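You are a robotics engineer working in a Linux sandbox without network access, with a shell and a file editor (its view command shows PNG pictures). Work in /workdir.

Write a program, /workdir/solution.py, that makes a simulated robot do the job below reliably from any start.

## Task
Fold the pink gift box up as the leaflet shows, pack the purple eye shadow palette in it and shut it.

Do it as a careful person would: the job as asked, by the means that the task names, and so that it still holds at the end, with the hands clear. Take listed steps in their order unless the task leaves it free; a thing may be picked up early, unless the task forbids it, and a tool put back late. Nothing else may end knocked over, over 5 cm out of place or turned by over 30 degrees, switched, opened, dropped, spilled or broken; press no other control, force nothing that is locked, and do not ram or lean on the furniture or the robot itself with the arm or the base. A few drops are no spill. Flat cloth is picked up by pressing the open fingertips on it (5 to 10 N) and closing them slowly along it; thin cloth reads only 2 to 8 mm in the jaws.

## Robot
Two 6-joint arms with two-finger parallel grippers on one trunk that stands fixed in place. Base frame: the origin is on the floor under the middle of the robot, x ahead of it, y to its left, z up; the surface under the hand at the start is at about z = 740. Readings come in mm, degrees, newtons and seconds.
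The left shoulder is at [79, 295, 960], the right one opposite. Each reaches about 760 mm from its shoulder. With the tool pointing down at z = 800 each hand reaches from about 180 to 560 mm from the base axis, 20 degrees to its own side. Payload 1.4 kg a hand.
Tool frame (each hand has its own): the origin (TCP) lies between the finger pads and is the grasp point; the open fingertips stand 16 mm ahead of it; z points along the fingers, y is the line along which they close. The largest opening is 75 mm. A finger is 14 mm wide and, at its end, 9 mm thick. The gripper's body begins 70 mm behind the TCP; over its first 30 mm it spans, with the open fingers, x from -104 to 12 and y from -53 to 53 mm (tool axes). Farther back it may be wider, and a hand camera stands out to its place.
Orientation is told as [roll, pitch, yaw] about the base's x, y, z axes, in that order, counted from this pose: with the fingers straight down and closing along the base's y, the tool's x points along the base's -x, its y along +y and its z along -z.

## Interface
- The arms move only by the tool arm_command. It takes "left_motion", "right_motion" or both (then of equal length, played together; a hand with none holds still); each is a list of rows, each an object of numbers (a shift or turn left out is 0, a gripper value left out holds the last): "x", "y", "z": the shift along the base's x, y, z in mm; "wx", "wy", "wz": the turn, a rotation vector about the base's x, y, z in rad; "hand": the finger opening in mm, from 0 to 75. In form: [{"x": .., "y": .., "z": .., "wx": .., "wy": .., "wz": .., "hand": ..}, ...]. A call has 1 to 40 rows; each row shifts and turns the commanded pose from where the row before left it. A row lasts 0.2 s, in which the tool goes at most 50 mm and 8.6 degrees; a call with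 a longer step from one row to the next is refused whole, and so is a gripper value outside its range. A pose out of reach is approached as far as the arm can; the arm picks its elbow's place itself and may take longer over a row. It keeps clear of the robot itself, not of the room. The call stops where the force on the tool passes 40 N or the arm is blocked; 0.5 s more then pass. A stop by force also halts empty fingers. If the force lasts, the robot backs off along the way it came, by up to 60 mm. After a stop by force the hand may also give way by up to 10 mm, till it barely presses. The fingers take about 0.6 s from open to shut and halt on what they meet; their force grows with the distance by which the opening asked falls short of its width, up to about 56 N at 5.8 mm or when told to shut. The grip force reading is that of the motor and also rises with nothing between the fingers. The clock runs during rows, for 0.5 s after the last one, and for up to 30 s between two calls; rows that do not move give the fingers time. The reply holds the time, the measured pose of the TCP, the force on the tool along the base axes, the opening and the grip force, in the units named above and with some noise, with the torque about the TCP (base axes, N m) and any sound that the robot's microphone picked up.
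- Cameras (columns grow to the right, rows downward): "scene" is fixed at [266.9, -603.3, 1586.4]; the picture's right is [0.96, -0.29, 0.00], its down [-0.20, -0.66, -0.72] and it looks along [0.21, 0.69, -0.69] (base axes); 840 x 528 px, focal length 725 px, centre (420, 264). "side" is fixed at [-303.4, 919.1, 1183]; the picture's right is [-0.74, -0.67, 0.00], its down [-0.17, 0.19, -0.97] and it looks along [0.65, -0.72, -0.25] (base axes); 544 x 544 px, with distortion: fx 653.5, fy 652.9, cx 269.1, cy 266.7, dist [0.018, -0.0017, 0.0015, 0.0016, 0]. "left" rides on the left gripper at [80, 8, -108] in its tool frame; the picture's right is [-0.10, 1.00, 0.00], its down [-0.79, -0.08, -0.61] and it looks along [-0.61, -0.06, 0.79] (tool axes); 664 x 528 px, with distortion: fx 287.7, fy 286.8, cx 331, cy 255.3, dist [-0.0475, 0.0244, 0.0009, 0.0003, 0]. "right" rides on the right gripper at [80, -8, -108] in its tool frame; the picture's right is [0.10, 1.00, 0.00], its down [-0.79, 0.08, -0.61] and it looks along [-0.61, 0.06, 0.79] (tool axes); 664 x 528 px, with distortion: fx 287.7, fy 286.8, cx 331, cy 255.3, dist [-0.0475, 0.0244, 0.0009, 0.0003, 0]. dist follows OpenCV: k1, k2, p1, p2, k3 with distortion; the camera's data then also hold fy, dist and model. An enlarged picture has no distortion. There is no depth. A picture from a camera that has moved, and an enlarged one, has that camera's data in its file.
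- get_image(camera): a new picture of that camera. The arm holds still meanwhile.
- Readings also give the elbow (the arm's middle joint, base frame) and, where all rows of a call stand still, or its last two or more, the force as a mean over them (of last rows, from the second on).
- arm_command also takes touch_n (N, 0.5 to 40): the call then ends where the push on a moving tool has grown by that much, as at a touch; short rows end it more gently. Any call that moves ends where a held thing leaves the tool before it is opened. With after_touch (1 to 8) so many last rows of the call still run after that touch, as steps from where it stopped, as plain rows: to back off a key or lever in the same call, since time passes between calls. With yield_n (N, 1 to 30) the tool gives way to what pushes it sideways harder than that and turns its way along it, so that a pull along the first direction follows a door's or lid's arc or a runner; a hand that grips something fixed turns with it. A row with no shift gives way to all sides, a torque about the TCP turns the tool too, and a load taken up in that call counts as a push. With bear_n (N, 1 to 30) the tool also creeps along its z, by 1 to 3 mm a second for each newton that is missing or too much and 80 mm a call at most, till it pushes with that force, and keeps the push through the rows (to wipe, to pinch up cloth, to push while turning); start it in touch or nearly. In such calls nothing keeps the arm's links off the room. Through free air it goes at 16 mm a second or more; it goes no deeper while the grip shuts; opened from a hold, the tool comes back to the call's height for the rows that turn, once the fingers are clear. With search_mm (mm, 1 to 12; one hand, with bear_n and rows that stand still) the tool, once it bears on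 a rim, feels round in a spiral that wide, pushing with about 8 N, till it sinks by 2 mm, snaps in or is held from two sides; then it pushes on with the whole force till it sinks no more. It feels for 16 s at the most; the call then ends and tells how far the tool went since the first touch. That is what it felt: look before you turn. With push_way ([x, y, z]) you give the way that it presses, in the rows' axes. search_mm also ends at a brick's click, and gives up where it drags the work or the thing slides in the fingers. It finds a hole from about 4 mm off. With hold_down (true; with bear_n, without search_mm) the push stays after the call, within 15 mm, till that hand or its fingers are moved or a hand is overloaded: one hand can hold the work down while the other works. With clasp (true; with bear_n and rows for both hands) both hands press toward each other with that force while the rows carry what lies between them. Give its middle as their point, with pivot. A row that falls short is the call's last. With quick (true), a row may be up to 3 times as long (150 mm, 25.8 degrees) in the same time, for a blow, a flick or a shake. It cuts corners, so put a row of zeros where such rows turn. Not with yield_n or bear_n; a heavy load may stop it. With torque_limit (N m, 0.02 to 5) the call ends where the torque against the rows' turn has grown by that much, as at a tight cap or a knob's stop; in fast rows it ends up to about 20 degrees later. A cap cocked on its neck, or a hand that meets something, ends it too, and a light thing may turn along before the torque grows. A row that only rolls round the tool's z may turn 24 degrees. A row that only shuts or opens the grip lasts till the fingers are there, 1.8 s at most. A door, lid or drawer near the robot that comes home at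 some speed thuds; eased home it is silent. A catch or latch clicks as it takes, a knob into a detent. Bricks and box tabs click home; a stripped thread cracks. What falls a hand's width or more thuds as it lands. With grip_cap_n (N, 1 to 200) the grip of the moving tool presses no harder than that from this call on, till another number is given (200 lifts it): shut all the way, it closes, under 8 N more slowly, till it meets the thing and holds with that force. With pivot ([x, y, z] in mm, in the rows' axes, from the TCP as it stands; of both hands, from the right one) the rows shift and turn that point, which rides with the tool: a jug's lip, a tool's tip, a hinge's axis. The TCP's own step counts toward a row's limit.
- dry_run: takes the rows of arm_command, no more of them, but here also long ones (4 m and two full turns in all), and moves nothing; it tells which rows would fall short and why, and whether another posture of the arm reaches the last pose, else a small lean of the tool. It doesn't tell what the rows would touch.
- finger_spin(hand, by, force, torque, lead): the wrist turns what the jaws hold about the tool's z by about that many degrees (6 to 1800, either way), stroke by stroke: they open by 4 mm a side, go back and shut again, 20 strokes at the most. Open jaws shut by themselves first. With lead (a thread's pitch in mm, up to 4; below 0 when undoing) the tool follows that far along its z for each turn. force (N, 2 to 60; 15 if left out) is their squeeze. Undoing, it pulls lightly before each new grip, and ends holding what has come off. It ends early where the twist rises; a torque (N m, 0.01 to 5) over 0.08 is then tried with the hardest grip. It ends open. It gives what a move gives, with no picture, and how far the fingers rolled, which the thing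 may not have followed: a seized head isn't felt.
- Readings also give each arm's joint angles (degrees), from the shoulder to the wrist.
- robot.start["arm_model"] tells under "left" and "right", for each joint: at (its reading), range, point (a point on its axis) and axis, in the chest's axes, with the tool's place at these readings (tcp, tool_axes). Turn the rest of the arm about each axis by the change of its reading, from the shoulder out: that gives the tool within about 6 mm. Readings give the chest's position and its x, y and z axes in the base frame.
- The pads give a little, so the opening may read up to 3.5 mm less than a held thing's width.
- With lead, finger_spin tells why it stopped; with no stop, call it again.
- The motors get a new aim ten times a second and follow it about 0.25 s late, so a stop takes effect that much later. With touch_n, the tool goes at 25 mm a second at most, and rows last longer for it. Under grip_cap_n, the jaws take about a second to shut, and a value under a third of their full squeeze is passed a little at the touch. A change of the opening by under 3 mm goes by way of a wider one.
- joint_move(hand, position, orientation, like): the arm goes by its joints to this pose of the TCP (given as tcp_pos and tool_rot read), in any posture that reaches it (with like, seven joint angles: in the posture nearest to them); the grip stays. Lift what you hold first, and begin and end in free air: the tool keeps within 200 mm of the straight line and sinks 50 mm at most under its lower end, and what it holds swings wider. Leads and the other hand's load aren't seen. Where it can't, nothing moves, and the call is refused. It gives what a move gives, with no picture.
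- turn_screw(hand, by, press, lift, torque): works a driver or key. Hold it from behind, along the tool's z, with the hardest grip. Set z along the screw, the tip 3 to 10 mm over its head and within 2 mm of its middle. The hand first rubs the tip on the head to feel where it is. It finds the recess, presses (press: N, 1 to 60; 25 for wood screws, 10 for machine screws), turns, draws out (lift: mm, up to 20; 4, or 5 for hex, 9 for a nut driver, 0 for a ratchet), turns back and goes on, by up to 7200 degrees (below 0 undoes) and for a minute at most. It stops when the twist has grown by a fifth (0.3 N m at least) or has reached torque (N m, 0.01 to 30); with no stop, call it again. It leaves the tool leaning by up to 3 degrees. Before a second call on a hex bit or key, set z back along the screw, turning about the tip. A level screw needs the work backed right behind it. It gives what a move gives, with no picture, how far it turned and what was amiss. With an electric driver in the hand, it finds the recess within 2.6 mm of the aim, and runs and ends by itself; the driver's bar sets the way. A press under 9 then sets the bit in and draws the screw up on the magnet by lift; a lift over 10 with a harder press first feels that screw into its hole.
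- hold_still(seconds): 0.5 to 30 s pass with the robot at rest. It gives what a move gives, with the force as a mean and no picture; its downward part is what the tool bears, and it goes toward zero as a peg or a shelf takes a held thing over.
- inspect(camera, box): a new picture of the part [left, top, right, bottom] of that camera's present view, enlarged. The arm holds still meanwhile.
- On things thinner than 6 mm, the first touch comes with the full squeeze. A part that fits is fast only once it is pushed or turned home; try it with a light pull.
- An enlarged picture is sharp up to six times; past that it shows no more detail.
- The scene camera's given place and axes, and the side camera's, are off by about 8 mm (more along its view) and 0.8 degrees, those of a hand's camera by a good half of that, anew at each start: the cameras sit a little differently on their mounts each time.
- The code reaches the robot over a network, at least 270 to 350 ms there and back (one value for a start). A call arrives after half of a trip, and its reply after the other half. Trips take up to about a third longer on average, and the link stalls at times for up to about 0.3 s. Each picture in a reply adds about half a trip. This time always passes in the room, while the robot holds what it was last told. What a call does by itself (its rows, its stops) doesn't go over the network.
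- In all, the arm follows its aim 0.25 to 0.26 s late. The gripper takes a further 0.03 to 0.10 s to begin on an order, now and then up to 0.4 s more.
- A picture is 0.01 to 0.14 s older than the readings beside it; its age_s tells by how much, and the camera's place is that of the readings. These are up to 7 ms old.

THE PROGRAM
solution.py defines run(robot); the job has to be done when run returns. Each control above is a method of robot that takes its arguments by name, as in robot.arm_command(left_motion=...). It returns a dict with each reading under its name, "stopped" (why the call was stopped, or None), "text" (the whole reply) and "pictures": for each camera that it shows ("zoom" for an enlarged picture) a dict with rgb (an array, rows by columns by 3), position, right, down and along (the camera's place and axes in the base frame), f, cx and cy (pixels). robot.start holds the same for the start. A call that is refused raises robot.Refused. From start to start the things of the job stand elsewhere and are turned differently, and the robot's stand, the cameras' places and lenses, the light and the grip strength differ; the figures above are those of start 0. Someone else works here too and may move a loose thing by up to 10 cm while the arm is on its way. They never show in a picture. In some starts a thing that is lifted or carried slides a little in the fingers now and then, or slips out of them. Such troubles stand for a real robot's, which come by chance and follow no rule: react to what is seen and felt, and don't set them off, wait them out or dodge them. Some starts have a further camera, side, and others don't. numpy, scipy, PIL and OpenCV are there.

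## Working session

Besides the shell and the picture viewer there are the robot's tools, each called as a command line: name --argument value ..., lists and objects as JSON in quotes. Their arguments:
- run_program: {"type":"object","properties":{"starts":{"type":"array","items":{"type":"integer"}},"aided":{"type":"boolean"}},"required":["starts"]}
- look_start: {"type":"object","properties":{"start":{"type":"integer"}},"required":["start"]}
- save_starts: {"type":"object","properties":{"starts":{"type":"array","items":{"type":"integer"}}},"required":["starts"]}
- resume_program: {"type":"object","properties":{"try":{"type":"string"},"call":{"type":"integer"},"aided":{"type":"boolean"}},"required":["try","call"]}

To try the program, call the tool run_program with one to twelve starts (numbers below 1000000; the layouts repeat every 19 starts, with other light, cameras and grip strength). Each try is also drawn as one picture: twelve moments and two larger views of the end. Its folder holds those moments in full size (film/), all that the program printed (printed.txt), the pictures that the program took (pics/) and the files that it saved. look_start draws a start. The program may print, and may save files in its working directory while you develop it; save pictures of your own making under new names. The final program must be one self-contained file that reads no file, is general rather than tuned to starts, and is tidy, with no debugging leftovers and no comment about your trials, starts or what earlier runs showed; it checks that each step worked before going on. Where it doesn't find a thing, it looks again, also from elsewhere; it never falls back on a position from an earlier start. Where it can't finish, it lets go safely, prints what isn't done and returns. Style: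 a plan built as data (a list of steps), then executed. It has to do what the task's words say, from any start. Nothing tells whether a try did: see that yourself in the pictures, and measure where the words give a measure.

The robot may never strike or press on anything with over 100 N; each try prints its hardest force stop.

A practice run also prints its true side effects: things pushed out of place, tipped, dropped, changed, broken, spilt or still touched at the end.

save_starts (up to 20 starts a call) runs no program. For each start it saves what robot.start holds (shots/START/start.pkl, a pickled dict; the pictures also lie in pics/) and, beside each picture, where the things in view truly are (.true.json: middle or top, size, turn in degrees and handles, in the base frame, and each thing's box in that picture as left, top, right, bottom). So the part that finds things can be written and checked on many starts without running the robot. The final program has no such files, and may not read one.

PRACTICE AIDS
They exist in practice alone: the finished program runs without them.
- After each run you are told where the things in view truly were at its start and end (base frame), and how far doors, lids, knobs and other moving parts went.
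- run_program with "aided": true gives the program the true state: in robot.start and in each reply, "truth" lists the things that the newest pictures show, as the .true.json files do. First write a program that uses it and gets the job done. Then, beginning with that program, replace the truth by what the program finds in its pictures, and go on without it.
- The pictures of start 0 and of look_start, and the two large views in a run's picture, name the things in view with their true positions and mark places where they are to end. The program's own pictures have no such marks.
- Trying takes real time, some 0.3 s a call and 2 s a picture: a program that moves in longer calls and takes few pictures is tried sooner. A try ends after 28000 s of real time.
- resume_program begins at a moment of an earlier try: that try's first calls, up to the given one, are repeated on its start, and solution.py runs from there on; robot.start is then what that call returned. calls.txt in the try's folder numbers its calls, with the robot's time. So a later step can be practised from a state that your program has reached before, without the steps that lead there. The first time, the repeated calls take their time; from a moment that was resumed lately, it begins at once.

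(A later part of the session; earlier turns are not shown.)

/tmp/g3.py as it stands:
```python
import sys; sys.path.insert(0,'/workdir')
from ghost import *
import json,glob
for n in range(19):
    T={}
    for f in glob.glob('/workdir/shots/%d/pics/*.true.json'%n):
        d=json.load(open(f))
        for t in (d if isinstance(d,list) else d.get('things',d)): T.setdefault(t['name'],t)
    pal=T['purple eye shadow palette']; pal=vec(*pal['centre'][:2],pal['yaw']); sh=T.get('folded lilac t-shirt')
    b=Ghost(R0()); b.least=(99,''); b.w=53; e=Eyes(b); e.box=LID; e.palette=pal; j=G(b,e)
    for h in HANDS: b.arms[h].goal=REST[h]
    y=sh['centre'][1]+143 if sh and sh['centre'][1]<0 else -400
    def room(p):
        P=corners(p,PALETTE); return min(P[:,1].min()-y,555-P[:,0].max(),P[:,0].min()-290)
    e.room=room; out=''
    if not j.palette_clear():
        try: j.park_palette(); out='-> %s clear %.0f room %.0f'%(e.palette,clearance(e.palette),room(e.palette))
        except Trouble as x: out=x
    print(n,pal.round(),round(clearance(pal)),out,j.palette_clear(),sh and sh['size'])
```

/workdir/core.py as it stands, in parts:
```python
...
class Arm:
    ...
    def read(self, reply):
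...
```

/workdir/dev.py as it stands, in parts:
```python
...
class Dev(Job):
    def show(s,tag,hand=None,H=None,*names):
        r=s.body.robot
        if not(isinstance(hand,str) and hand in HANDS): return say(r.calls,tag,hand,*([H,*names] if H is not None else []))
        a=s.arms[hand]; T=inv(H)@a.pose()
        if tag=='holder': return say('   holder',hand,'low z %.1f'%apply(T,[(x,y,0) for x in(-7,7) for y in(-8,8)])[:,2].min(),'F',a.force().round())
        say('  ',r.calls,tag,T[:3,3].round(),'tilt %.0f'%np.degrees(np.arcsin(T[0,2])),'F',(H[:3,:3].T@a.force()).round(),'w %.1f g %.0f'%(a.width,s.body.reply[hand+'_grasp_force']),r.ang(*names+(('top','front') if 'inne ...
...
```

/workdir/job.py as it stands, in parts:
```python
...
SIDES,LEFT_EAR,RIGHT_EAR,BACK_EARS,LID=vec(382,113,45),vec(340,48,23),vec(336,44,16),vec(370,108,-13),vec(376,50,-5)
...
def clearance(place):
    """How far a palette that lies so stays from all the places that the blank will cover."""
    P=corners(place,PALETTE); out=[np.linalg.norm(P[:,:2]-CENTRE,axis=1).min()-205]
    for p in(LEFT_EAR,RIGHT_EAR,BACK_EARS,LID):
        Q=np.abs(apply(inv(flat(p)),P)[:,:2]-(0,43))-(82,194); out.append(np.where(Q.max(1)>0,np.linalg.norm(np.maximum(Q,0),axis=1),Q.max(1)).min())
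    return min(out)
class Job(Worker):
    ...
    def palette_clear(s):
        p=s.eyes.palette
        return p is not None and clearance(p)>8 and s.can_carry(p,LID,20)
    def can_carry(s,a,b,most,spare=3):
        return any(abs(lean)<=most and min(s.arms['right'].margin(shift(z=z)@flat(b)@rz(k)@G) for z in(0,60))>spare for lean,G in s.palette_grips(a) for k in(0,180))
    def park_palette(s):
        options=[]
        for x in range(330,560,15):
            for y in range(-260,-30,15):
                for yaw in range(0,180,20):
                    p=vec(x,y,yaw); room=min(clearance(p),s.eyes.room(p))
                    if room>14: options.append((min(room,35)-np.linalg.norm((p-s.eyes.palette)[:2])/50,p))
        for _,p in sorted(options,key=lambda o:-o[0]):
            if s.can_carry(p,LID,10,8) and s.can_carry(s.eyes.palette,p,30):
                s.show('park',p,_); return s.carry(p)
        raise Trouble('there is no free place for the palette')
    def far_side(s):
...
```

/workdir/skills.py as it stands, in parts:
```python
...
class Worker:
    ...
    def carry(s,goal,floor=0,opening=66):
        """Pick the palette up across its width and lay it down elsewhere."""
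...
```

```bash
cd /workdir
python3 - <<'E'
def sub(f,*pairs):
    s=open(f).read()
    for a,b in pairs:
        assert a in s,(f,a); s=s.replace(a,b)
    open(f,'w').write(s)
sub('job.py',("if room>14:","if room>10:"),
("""        for _,p in sorted(options,key=lambda o:-o[0]):
            if s.can_carry(p,LID,10,8) and s.can_carry(s.eyes.palette,p,30):
                s.show('park',p,_); return s.carry(p)
""","""        for lean in(10,20):
            for _,p in sorted(options,key=lambda o:-o[0]):
                if s.can_carry(p,LID,lean,8) and s.can_carry(s.eyes.palette,p,30):
                    s.show('park',p,_); return s.carry(p)
"""),("range(330,560,15)","range(330,580,10)"),("range(-260,-30,15)","range(-260,-30,10)"),("clearance(p)>8","clearance(p)>4"))
sub('dev.py',("555-P[:,0].max()","max(555,s.robot.T['shirt']['centre'][0]+224 if 'shirt' in s.robot.T else 0)-P[:,0].max()"))
sub('/tmp/g3.py',("555-P","max(555,sh['centre'][0]+224 if sh else 0)-P"),("range(19)","(1,7,8,13)"))
E
time python3 /tmp/g3.py
```

```text
1 [ 620.  -92. -170.] 95 -> [560. -90. 140.] clear 38 room 49 True [286.0, 372.0, 20.0]
7 [352. -36. 166.] -76 -> [530. -70.  80.] clear 25 room 19 True [286.0, 372.0, 20.0]
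8 [589. -35. 179.] 40 -> [560. -90. 140.] clear 38 room 49 True [286.0, 372.0, 20.0]
13 [438. -26. 172.] -62 -> [530. -90.  60.] clear 37 room 46 True [286.0, 372.0, 20.0]
real	0m8.711s
user	0m8.803s
sys	0m0.108s
```

run_program --starts '[0,3,5,6,7,8]' --aided true

```text
start 0: the program ran to its end; ended at 557 s after 235 calls; force stops 0; side effects: none; picture: runs/044_start0/film.png
truly, at the start (base frame, mm): pink gift box middle [512.0, 181.0, 741.0], turned 116.0 degrees; purple eye shadow palette middle [484.0, -55.0, 749.0], turned 96.0 degrees; pink gift box inside top [511.0, 180.0, 743.0], turned 116.0 degrees; folded lilac t-shirt middle [469.0, -334.0, 769.0], turned -89.0 degrees; pink gift box right lid wing middle [336.0, 191.0, 741.0], turned to 0.0 degrees (shut 90.0, open 0.0); folded lilac t-shirt middle [486.0, -329.0, 749.0], turned -91.0 degrees; pink gift box right back ear middle [399.0, 235.0, 741.0], turned to 0.0 degrees (shut 90.0, open 0.0); pink gift box lid middle [377.0, 114.0, 741.0], turned to -0.0 degrees (shut 90.0, open 0.0); pink gift box back wall middle [442.0, 146.0, 741.0], turned to -0.0 degrees (shut 90.0, open 0.0); pink gift box lid flap middle [315.0, 84.0, 741.0], turned to 0.0 degrees (shut 90.0, open 0.0); pink gift box right side middle [469.0, 269.0, 741.0], turned to -0.0 degrees (shut 90.0, open 0.0); pink gift box left lid wing middle [413.0, 35.0, 741.0], turned to 0.0 degrees (shut 90.0, open 0.0); pink gift box right front ear middle [541.0, 305.0, 741.0], turned to -0.0 degrees (shut 90.0, open 0.0); pink gift box left back ear middle [486.0, 59.0, 741.0], turned to 0.0 degrees (shut 90.0, open 0.0); pink gift box front wall middle [582.0, 216.0, 741.0], turned to -0.0 degrees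 (shut 90.0, open 0.0); pink gift box left side middle [556.0, 93.0, 741.0], turned to -0.0 degrees (shut 90.0, open 0.0)
truly, at the end (base frame, mm): pink gift box middle [343.0, 46.0, 741.0], turned 23.0 degrees; purple eye shadow palette middle [532.0, -93.0, 749.0], turned 59.0 degrees; pink gift box inside top [343.0, 47.0, 743.0], turned 23.0 degrees; pink gift box left side middle [268.0, 14.0, 762.0], turned to 74.9 degrees (shut 90.0, open 0.0); pink gift box left front ear middle [299.0, -60.0, 762.0], turned to -0.5 degrees (shut 90.0, open 0.0); pink gift box left back ear middle [237.0, 85.0, 762.0], turned to -0.6 degrees (shut 90.0, open 0.0); pink gift box front wall middle [374.0, -26.0, 742.0], turned to 0.4 degrees (shut 90.0, open 0.0); pink gift box back wall middle [313.0, 118.0, 742.0], turned to 0.1 degrees (shut 90.0, open 0.0); pink gift box wall top middle [383.0, -49.0, 742.0], turned to -0.1 degrees (shut 90.0, open 0.0); pink gift box left lid wing middle [203.0, 154.0, 742.0], turned to 0.4 degrees (shut 90.0, open 0.0); pink gift box inner wall middle [393.0, -72.0, 742.0], turned to -0.1 degrees (shut 90.0, open 0.0); pink gift box right side middle [417.0, 77.0, 763.0], turned to 81.7 degrees (shut 90.0, open 0.0); pink gift box lid middle [284.0, 185.0, 742.0], turned to -0.1 degrees (shut 90.0, open 0.0); pink gift box right front ear middle [448.0, 3.0, 763.0], turned to -0.1 degrees (shut 90.0, open 0.0); pink gift box right back ear middle [387.0, 148.0, 763.0], turned to -0.1 degrees (shut 90.0, open 0.0); pink gift box right lid wing middle [364.0, 221.0, 742.0], turned to 0.3 degrees (shut 90.0, open 0.0)
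truly, parts that move: pink gift box right lid wing turns from 90 (shut) to 0 (open) degrees: 0 at the start, 0 to 0.3 on the way, 0.3 at the end; pink gift box right back ear turns from 90 (shut) to 0 (open) degrees: 0 at the start, -7.4 to 0.5 on the way, -0.1 at the end; pink gift box lid turns from 90 (shut) to 0 (open) degrees: -0 at the start, -0.2 to 0.1 on the way, -0.1 at the end; pink gift box back wall turns from 90 (shut) to 0 (open) degrees: -0 at the start, -0.3 to 0.4 on the way, 0.1 at the end; pink gift box lid flap turns from 90 (shut) to 0 (open) degrees: 0 at the start, 0 to 0 on the way, 0 at the end; pink gift box right side turns from 90 (shut) to 0 (open) degrees: -0 at the start, -0 to 137.9 on the way, 81.7 at the end; pink gift box left lid wing turns from 90 (shut) to 0 (open) degrees: 0 at the start, 0 to 0.4 on the way, 0.4 at the end; pink gift box right front ear turns from 90 (shut) to 0 (open) degrees: -0 at the start, -7.4 to 0.5 on the way, -0.1 at the end
TROUBLE the left arm was stopped on its way

start 3: the program ran to its end; ended at 654 s after 267 calls; force stops 2, the hardest at 40 N; side effects: none; picture: runs/044_start3/film.png
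truly, at the start (base frame, mm): pink gift box middle [273.0, 123.0, 741.0], turned -31.0 degrees; purple eye shadow palette middle [321.0, -181.0, 749.0], turned 144.0 degrees; pink gift box inside top [273.0, 125.0, 743.0], turned -31.0 degrees; folded lilac t-shirt middle [369.0, -434.0, 769.0], turned -89.0 degrees; pink gift box lid middle [351.0, 253.0, 741.0], turned to -0.0 degrees (shut 90.0, open 0.0); pink gift box back wall middle [313.0, 190.0, 741.0], turned to -0.0 degrees (shut 90.0, open 0.0); folded lilac t-shirt middle [386.0, -429.0, 749.0], turned -91.0 degrees; pink gift box left lid wing middle [277.0, 300.0, 741.0], turned to 0.0 degrees (shut 90.0, open 0.0); pink gift box left back ear middle [229.0, 240.0, 741.0], turned to 0.0 degrees (shut 90.0, open 0.0); pink gift box lid flap middle [386.0, 311.0, 741.0], turned to 0.0 degrees (shut 90.0, open 0.0); pink gift box right lid wing middle [427.0, 210.0, 741.0], turned to 0.0 degrees (shut 90.0, open 0.0); pink gift box right back ear middle [396.0, 139.0, 741.0], turned to 0.0 degrees (shut 90.0, open 0.0); pink gift box left side middle [189.0, 174.0, 741.0], turned to -0.0 degrees (shut 90.0, open 0.0); pink gift box right side middle [357.0, 72.0, 741.0], turned to -0.0 degrees (shut 90.0, open 0.0); pink gift box front wall middle [232.0, 56.0, 741.0], turned to -0.0 degrees (shut 90.0, open 0.0); pink gift box left front ear middle [147.0, 105.0, 741.0], turned to -0.0 degrees (shut 90.0, open 0.0)
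truly, at the end (base frame, mm): pink gift box middle [333.0, 44.0, 742.0], turned 22.0 degrees; purple eye shadow palette middle [321.0, -181.0, 749.0], turned 144.0 degrees; pink gift box inside top [333.0, 46.0, 743.0], turned 22.0 degrees; pink gift box right lid wing middle [356.0, 220.0, 742.0], turned to 0.3 degrees (shut 90.0, open 0.0); pink gift box lid flap middle [250.0, 248.0, 742.0], turned to 0.1 degrees (shut 90.0, open 0.0); pink gift box left front ear middle [307.0, -30.0, 766.0], turned to 78.7 degrees (shut 90.0, open 0.0); pink gift box right back ear middle [377.0, 146.0, 763.0], turned to 0.1 degrees (shut 90.0, open 0.0); pink gift box inner wall middle [382.0, -74.0, 742.0], turned to -0.1 degrees (shut 90.0, open 0.0); pink gift box lid middle [276.0, 184.0, 741.0], turned to 0.3 degrees (shut 90.0, open 0.0); pink gift box wall top middle [372.0, -51.0, 742.0], turned to -0.1 degrees (shut 90.0, open 0.0); pink gift box front wall middle [363.0, -28.0, 742.0], turned to 0.3 degrees (shut 90.0, open 0.0); pink gift box back wall middle [304.0, 117.0, 742.0], turned to -0.5 degrees (shut 90.0, open 0.0); folded lilac t-shirt middle [369.0, -434.0, 769.0], turned -89.0 degrees; pink gift box left side middle [260.0, 14.0, 763.0], turned to 83.7 degrees (shut 90.0, open 0.0); folded lilac t-shirt middle [386.0, -429.0, 749.0], turned -91.0 degrees; pink gift box right front ear middle [437.0, 0.0, 763.0], turned to 0.2 degrees (shut 90.0, open 0.0)
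truly, parts that move: pink gift box lid turns from 90 (shut) to 0 (open) degrees: -0 at the start, -0.3 to 0.7 on the way, 0.3 at the end; pink gift box back wall turns from 90 (shut) to 0 (open) degrees: -0 at the start, -0.7 to 0.3 on the way, -0.5 at the end; pink gift box left lid wing turns from 90 (shut) to 0 (open) degrees: 0 at the start, 0 to 0.2 on the way, 0.1 at the end; pink gift box left back ear turns from 90 (shut) to 0 (open) degrees: 0 at the start, -13 to 0.9 on the way, 0.9 at the end; pink gift box lid flap turns from 90 (shut) to 0 (open) degrees: 0 at the start, 0 to 0.1 on the way, 0.1 at the end; pink gift box right lid wing turns from 90 (shut) to 0 (open) degrees: 0 at the start, 0 to 0.3 on the way, 0.3 at the end; pink gift box right back ear turns from 90 (shut) to 0 (open) degrees: 0 at the start, -8.7 to 0.4 on the way, 0.1 at the end; pink gift box left side turns from 90 (shut) to 0 (open) degrees: -0 at the start, -0 to 140.6 on the way, 83.7 at the end
RESULT turn the right front ear in

start 5: the program ran to its end; ended at 225 s after 106 calls; force stops 0; side effects: none; picture: runs/044_start5/film.png
truly, at the start (base frame, mm): pink gift box middle [384.0, 36.0, 741.0], turned 40.0 degrees; purple eye shadow palette middle [224.0, -192.0, 749.0], turned 172.0 degrees; pink gift box inside top [383.0, 37.0, 743.0], turned 40.0 degrees; pink gift box left front ear middle [360.0, -89.0, 741.0], turned to -0.0 degrees (shut 90.0, open 0.0); pink gift box left side middle [309.0, -27.0, 741.0], turned to -0.0 degrees (shut 90.0, open 0.0); pink gift box left back ear middle [259.0, 33.0, 741.0], turned to 0.0 degrees (shut 90.0, open 0.0); pink gift box left lid wing middle [219.0, 98.0, 741.0], turned to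 0.0 degrees (shut 90.0, open 0.0); pink gift box back wall middle [334.0, 96.0, 741.0], turned to -0.0 degrees (shut 90.0, open 0.0); pink gift box lid middle [288.0, 152.0, 741.0], turned to -0.0 degrees (shut 90.0, open 0.0); pink gift box front wall middle [434.0, -24.0, 741.0], turned to -0.0 degrees (shut 90.0, open 0.0); pink gift box wall top middle [450.0, -44.0, 741.0], turned to -0.0 degrees (shut 90.0, open 0.0); pink gift box inner wall middle [466.0, -62.0, 741.0], turned to 0.0 degrees (shut 90.0, open 0.0); pink gift box lid flap middle [244.0, 205.0, 741.0], turned to 0.0 degrees (shut 90.0, open 0.0); pink gift box right back ear middle [410.0, 158.0, 741.0], turned to 0.0 degrees (shut 90.0, open 0.0); pink gift box right lid wing middle [353.0, 210.0, 741.0], turned to 0.0 degrees (shut 90.0, open 0.0); pink gift box right side middle [460.0, 99.0, 741.0], turned to -0.0 degrees (shut 90.0, open 0.0)
truly, at the end (base frame, mm): pink gift box middle [376.0, 101.0, 741.0], turned 38.0 degrees; purple eye shadow palette middle [227.0, -190.0, 749.0], turned 162.0 degrees; pink gift box inside top [375.0, 103.0, 743.0], turned 38.0 degrees; pink gift box right lid wing middle [349.0, 276.0, 742.0], turned to 0.1 degrees (shut 90.0, open 0.0); pink gift box right back ear middle [404.0, 223.0, 742.0], turned to 0.2 degrees (shut 90.0, open 0.0); pink gift box lid middle [282.0, 220.0, 742.0], turned to 0.1 degrees (shut 90.0, open 0.0); pink gift box lid flap middle [240.0, 274.0, 742.0], turned to 0.0 degrees (shut 90.0, open 0.0); pink gift box back wall middle [327.0, 163.0, 742.0], turned to 0.1 degrees (shut 90.0, open 0.0); pink gift box left front ear middle [349.0, -22.0, 742.0], turned to -0.0 degrees (shut 90.0, open 0.0); pink gift box right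 side middle [453.0, 162.0, 742.0], turned to 0.2 degrees (shut 90.0, open 0.0); folded lilac t-shirt middle [369.0, -434.0, 769.0], turned -89.0 degrees; pink gift box left lid wing middle [212.0, 168.0, 742.0], turned to 0.2 degrees (shut 90.0, open 0.0); folded lilac t-shirt middle [386.0, -429.0, 749.0], turned -91.0 degrees; pink gift box left back ear middle [251.0, 102.0, 742.0], turned to 0.2 degrees (shut 90.0, open 0.0); pink gift box inner wall middle [455.0, 1.0, 742.0], turned to -0.0 degrees (shut 90.0, open 0.0); pink gift box left side middle [299.0, 41.0, 742.0], turned to 0.2 degrees (shut 90.0, open 0.0)
truly, parts that move: pink gift box left front ear turns from 90 (shut) to 0 (open) degrees: -0 at the start, -0 to -0 on the way, -0 at the end; pink gift box left side turns from 90 (shut) to 0 (open) degrees: -0 at the start, -0 to 0.2 on the way, 0.2 at the end; pink gift box left back ear turns from 90 (shut) to 0 (open) degrees: 0 at the start, 0 to 0.2 on the way, 0.2 at the end; pink gift box left lid wing turns from 90 (shut) to 0 (open) degrees: 0 at the start, 0 to 0.2 on the way, 0.2 at the end; pink gift box back wall turns from 90 (shut) to 0 (open) degrees: -0 at the start, -0 to 0.1 on the way, 0.1 at the end; pink gift box lid turns from 90 (shut) to 0 (open) degrees: -0 at the start, -0 to 0.1 on the way, 0.1 at the end; pink gift box front wall turns from 90 (shut) to 0 (open) degrees: -0 at the start, -0 to -0 on the way, 0 at the end; pink gift box wall top turns from 90 (shut) to 0 (open) degrees: -0 at the start, -0 to -0 on the way, -0 at the end
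RESULT put the palette aside

start 6: the program ran to its end; ended at 231 s after 106 calls; force stops 0; side effects: none; picture: runs/044_start6/film.png
truly, at the start (base frame, mm): pink gift box middle [334.0, 159.0, 741.0], turned -1.0 degrees; purple eye shadow palette middle [238.0, -63.0, 749.0], turned -179.0 degrees; pink gift box inside top [334.0, 161.0, 743.0], turned -1.0 degrees; pink gift box back wall middle [335.0, 237.0, 741.0], turned to -0.0 degrees (shut 90.0, open 0.0); pink gift box left lid wing middle [248.0, 314.0, 741.0], turned to 0.0 degrees (shut 90.0, open 0.0); pink gift box lid middle [335.0, 310.0, 741.0], turned to -0.0 degrees (shut 90.0, open 0.0); pink gift box inner wall middle [332.0, 32.0, 741.0], turned to 0.0 degrees (shut 90.0, open 0.0); pink gift box left back ear middle [237.0, 238.0, 741.0], turned to 0.0 degrees (shut 90.0, open 0.0); pink gift box wall top middle [332.0, 56.0, 741.0], turned to -0.0 degrees (shut 90.0, open 0.0); pink gift box left front ear middle [235.0, 80.0, 741.0], turned to -0.0 degrees (shut 90.0, open 0.0); pink gift box front wall middle [333.0, 81.0, 741.0], turned to -0.0 degrees (shut 90.0, open 0.0); pink gift box lid flap middle [336.0, 379.0, 741.0], turned to 0.0 degrees (shut 90.0, open 0.0); pink gift box left side middle [235.0, 160.0, 741.0], turned to -0.0 degrees (shut 90.0, open 0.0); pink gift box right lid wing middle [423.0, 312.0, 741.0], turned to 0.0 degrees (shut 90.0, open 0.0); pink gift box right back ear middle [432.0, 236.0, 741.0], turned to 0.0 degrees (shut 90.0, open 0.0); pink gift box right front ear middle [431.0, 78.0, 741.0], turned to -0.0 degrees (shut 90.0, open 0.0)
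truly, at the end (base frame, mm): pink gift box middle [345.0, 122.0, 741.0], turned -4.0 degrees; purple eye shadow palette middle [238.0, -63.0, 749.0], turned -179.0 degrees; pink gift box inside top [346.0, 124.0, 743.0], turned -4.0 degrees; pink gift box lid middle [357.0, 273.0, 742.0], turned to -0.1 degrees (shut 90.0, open 0.0); pink gift box lid flap middle [362.0, 341.0, 742.0], turned to 0.0 degrees (shut 90.0, open 0.0); pink gift box left lid wing middle [269.0, 282.0, 742.0], turned to 0.0 degrees (shut 90.0, open 0.0); pink gift box back wall middle [351.0, 200.0, 742.0], turned to 0.1 degrees (shut 90.0, open 0.0); pink gift box right lid wing middle [444.0, 269.0, 742.0], turned to 0.0 degrees (shut 90.0, open 0.0); folded lilac t-shirt middle [369.0, -384.0, 769.0], turned -89.0 degrees; pink gift box left back ear middle [254.0, 207.0, 742.0], turned to 0.2 degrees (shut 90.0, open 0.0); folded lilac t-shirt middle [386.0, -379.0, 749.0], turned -91.0 degrees; pink gift box right back ear middle [449.0, 192.0, 742.0], turned to 0.2 degrees (shut 90.0, open 0.0); pink gift box inner wall middle [336.0, -5.0, 742.0], turned to 0.0 degrees (shut 90.0, open 0.0); pink gift box left side middle [247.0, 129.0, 742.0], turned to 0.3 degrees (shut 90.0, open 0.0); pink gift box right side middle [443.0, 115.0, 742.0], turned to 0.2 degrees (shut 90.0, open 0.0); pink gift box wall top middle [338.0, 19.0, 742.0], turned to 0.0 degrees (shut 90.0, open 0.0)
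truly, parts that move: pink gift box back wall turns from 90 (shut) to 0 (open) degrees: -0 at the start, -0 to 0.1 on the way, 0.1 at the end; pink gift box left lid wing turns from 90 (shut) to 0 (open) degrees: 0 at the start, 0 to 0 on the way, 0 at the end; pink gift box lid turns from 90 (shut) to 0 (open) degrees: -0 at the start, -0.1 to -0 on the way, -0.1 at the end; pink gift box inner wall turns from 90 (shut) to 0 (open) degrees: 0 at the start, 0 to 0 on the way, 0 at the end; pink gift box left back ear turns from 90 (shut) to 0 (open) degrees: 0 at the start, 0 to 0.2 on the way, 0.2 at the end; pink gift box wall top turns from 90 (shut) to 0 (open) degrees: -0 at the start, -0 to -0 on the way, 0 at the end; pink gift box left front ear turns from 90 (shut) to 0 (open) degrees: -0 at the start, -0 to -0 on the way, 0 at the end; pink gift box front wall turns from 90 (shut) to 0 (open) degrees: -0 at the start, -0 to 0.1 on the way, 0.1 at the end
RESULT put the palette aside

start 7: the program ran to its end; ended at 1585 s after 590 calls; force stops 4, the hardest at 40 N; side effects: none; picture: runs/044_start7/film.png
truly, at the start (base frame, mm): pink gift box middle [373.0, 186.0, 741.0], turned -96.0 degrees; purple eye shadow palette middle [352.0, -36.0, 749.0], turned 166.0 degrees; pink gift box inside top [374.0, 186.0, 743.0], turned -96.0 degrees; pink gift box right front ear middle [283.0, 97.0, 741.0], turned to -0.0 degrees (shut 90.0, open 0.0); pink gift box right side middle [363.0, 88.0, 741.0], turned to -0.0 degrees (shut 90.0, open 0.0); pink gift box left front ear middle [303.0, 292.0, 741.0], turned to -0.0 degrees (shut 90.0, open 0.0); pink gift box front wall middle [295.0, 194.0, 741.0], turned to -0.0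 degrees (shut 90.0, open 0.0); pink gift box wall top middle [270.0, 197.0, 741.0], turned to -0.0 degrees (shut 90.0, open 0.0); pink gift box left side middle [383.0, 284.0, 741.0], turned to -0.0 degrees (shut 90.0, open 0.0); pink gift box inner wall middle [246.0, 199.0, 741.0], turned to 0.0 degrees (shut 90.0, open 0.0); pink gift box right back ear middle [440.0, 81.0, 741.0], turned to 0.0 degrees (shut 90.0, open 0.0); pink gift box left back ear middle [460.0, 275.0, 741.0], turned to 0.0 degrees (shut 90.0, open 0.0); pink gift box back wall middle [451.0, 178.0, 741.0], turned to -0.0 degrees (shut 90.0, open 0.0); pink gift box right lid wing middle [517.0, 83.0, 741.0], turned to 0.0 degrees (shut 90.0, open 0.0); pink gift box left lid wing middle [535.0, 257.0, 741.0], turned to 0.0 degrees (shut 90.0, open 0.0); folded lilac t-shirt middle [369.0, -284.0, 769.0], turned -89.0 degrees
truly, at the end (base frame, mm): pink gift box middle [380.0, 42.0, 741.0], turned -4.0 degrees; purple eye shadow palette middle [384.0, 44.0, 752.0], turned 175.0 degrees; pink gift box inside top [380.0, 44.0, 743.0], turned -4.0 degrees; pink gift box lid flap middle [383.0, 93.0, 889.0], turned to 27.7 degrees (shut 90.0, open 0.0); folded lilac t-shirt middle [369.0, -284.0, 769.0], turned -89.0 degrees; pink gift box lid middle [385.0, 115.0, 825.0], turned to 51.2 degrees (shut 90.0, open 0.0); folded lilac t-shirt middle [386.0, -279.0, 749.0], turned -91.0 degrees; pink gift box left lid wing middle [314.0, 105.0, 825.0], turned to 96.0 degrees (shut 90.0, open 0.0); pink gift box right lid wing middle [454.0, 94.0, 825.0], turned to 95.6 degrees (shut 90.0, open 0.0); pink gift box wall top middle [375.0, -11.0, 785.0], turned to 90.5 degrees (shut 90.0, open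 0.0); pink gift box back wall middle [385.0, 112.0, 758.0], turned to 50.9 degrees (shut 90.0, open 0.0); pink gift box left back ear middle [331.0, 100.0, 763.0], turned to 88.7 degrees (shut 90.0, open 0.0); pink gift box left front ear middle [326.0, -7.0, 763.0], turned to 89.5 degrees (shut 90.0, open 0.0); pink gift box front wall middle [375.0, -14.0, 763.0], turned to 89.3 degrees (shut 90.0, open 0.0); pink gift box inner wall middle [376.0, -7.0, 763.0], turned to 88.5 degrees (shut 90.0, open 0.0); pink gift box right front ear middle [425.0, -15.0, 763.0], turned to 89.5 degrees (shut 90.0, open 0.0)
truly, parts that move: pink gift box right front ear turns from 90 (shut) to 0 (open) degrees: -0 at the start, -5.6 to 134.5 on the way, 89.5 at the end; pink gift box right side turns from 90 (shut) to 0 (open) degrees: -0 at the start, -0 to 137.1 on the way, 89.1 at the end; pink gift box left front ear turns from 90 (shut) to 0 (open) degrees: -0 at the start, -5.1 to 134 on the way, 89.5 at the end; pink gift box front wall turns from 90 (shut) to 0 (open) degrees: -0 at the start, -1.5 to 91.5 on the way, 89.3 at the end; pink gift box wall top turns from 90 (shut) to 0 (open) degrees: -0 at the start, -0.1 to 100.6 on the way, 90.5 at the end; pink gift box left side turns from 90 (shut) to 0 (open) degrees: -0 at the start, -0 to 136.9 on the way, 89.1 at the end; pink gift box inner wall turns from 90 (shut) to 0 (open) degrees: 0 at the start, 0 to 99.4 on the way, 88.5 at the end; pink gift box right back ear turns from 90 (shut) to 0 (open) degrees: 0 at the start, -5.6 to 152.9 on the way, 90.6 at the end
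RESULT shut the lid

start 8: the program ran to its end; ended at 491 s after 215 calls; force stops 0; side effects: none; picture: runs/044_start8/film.png
truly, at the start (base frame, mm): pink gift box middle [503.0, 232.0, 741.0], turned -117.0 degrees; purple eye shadow palette middle [589.0, -35.0, 749.0], turned 179.0 degrees; pink gift box inside top [504.0, 231.0, 743.0], turned -117.0 degrees; folded lilac t-shirt middle [519.0, -334.0, 769.0], turned -89.0 degrees; folded lilac t-shirt middle [536.0, -329.0, 749.0], turned -91.0 degrees; pink gift box inner wall middle [389.0, 289.0, 741.0], turned to 0.0 degrees (shut 90.0, open 0.0); pink gift box wall top middle [411.0, 278.0, 741.0], turned to -0.0 degrees (shut 90.0, open 0.0); pink gift box right front ear middle [387.0, 181.0, 741.0], turned to -0.0 degrees (shut 90.0, open 0.0); pink gift box front wall middle [433.0, 267.0, 741.0], turned to -0.0 degrees (shut 90.0, open 0.0); pink gift box right side middle [459.0, 144.0, 741.0], turned to -0.0 degrees (shut 90.0, open 0.0); pink gift box left front ear middle [475.0, 356.0, 741.0], turned to -0.0 degrees (shut 90.0, open 0.0); pink gift box left side middle [547.0, 320.0, 741.0], turned to -0.0 degrees (shut 90.0, open 0.0); pink gift box right back ear middle [528.0, 110.0, 741.0], turned to 0.0 degrees (shut 90.0, open 0.0); pink gift box back wall middle [573.0, 197.0, 741.0], turned to -0.0 degrees (shut 90.0, open 0.0); pink gift box left back ear middle [616.0, 284.0, 741.0], turned to 0.0 degrees (shut 90.0, open 0.0); pink gift box right lid wing middle [601.0, 85.0, 741.0], turned to 0.0 degrees (shut 90.0, open 0.0)
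truly, at the end (base frame, mm): pink gift box middle [388.0, 106.0, 742.0], turned 44.0 degrees; purple eye shadow palette middle [560.0, -115.0, 749.0], turned 138.0 degrees; pink gift box inside top [387.0, 108.0, 743.0], turned 44.0 degrees; pink gift box right back ear middle [402.0, 228.0, 753.0], turned to 0.3 degrees (shut 90.0, open 0.0); pink gift box right lid wing middle [344.0, 278.0, 742.0], turned to 0.2 degrees (shut 90.0, open 0.0); pink gift box lid middle [283.0, 215.0, 742.0], turned to -0.1 degrees (shut 90.0, open 0.0); pink gift box lid flap middle [235.0, 264.0, 741.0], turned to -0.0 degrees (shut 90.0, open 0.0); pink gift box back wall middle [334.0, 163.0, 742.0], turned to 0.0 degrees (shut 90.0, open 0.0); pink gift box right side middle [457.0, 172.0, 753.0], turned to 30.6 degrees (shut 90.0, open 0.0); pink gift box left back ear middle [277.0, 107.0, 763.0], turned to 0.6 degrees (shut 90.0, open 0.0); pink gift box left front ear middle [387.0, -7.0, 763.0], turned to 0.6 degrees (shut 90.0, open 0.0); pink gift box left lid wing middle [218.0, 156.0, 742.0], turned to 0.2 degrees (shut 90.0, open 0.0); folded lilac t-shirt middle [519.0, -334.0, 769.0], turned -89.0 degrees; pink gift box left side middle [331.0, 51.0, 763.0], turned to 80.9 degrees (shut 90.0, open 0.0); folded lilac t-shirt middle [536.0, -329.0, 749.0], turned -91.0 degrees; pink gift box right front ear middle [512.0, 115.0, 752.0], turned to 0.2 degrees (shut 90.0, open 0.0)
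truly, parts that move: pink gift box inner wall turns from 90 (shut) to 0 (open) degrees: 0 at the start, 0 to 0 on the way, -0 at the end; pink gift box wall top turns from 90 (shut) to 0 (open) degrees: -0 at the start, -0.1 to -0 on the way, -0.1 at the end; pink gift box right front ear turns from 90 (shut) to 0 (open) degrees: -0 at the start, -0.1 to 0.2 on the way, 0.2 at the end; pink gift box front wall turns from 90 (shut) to 0 (open) degrees: -0 at the start, -0.2 to 0.7 on the way, 0.6 at the end; pink gift box right side turns from 90 (shut) to 0 (open) degrees: -0 at the start, -0 to 61.5 on the way, 30.6 at the end; pink gift box left front ear turns from 90 (shut) to 0 (open) degrees: -0 at the start, -11.4 to 0.7 on the way, 0.6 at the end; pink gift box left side turns from 90 (shut) to 0 (open) degrees: -0 at the start, -0 to 139.8 on the way, 80.9 at the end; pink gift box right back ear turns from 90 (shut) to 0 (open) degrees: 0 at the start, 0 to 0.4 on the way, 0.3 at the end
RESULT fold the right side up
```

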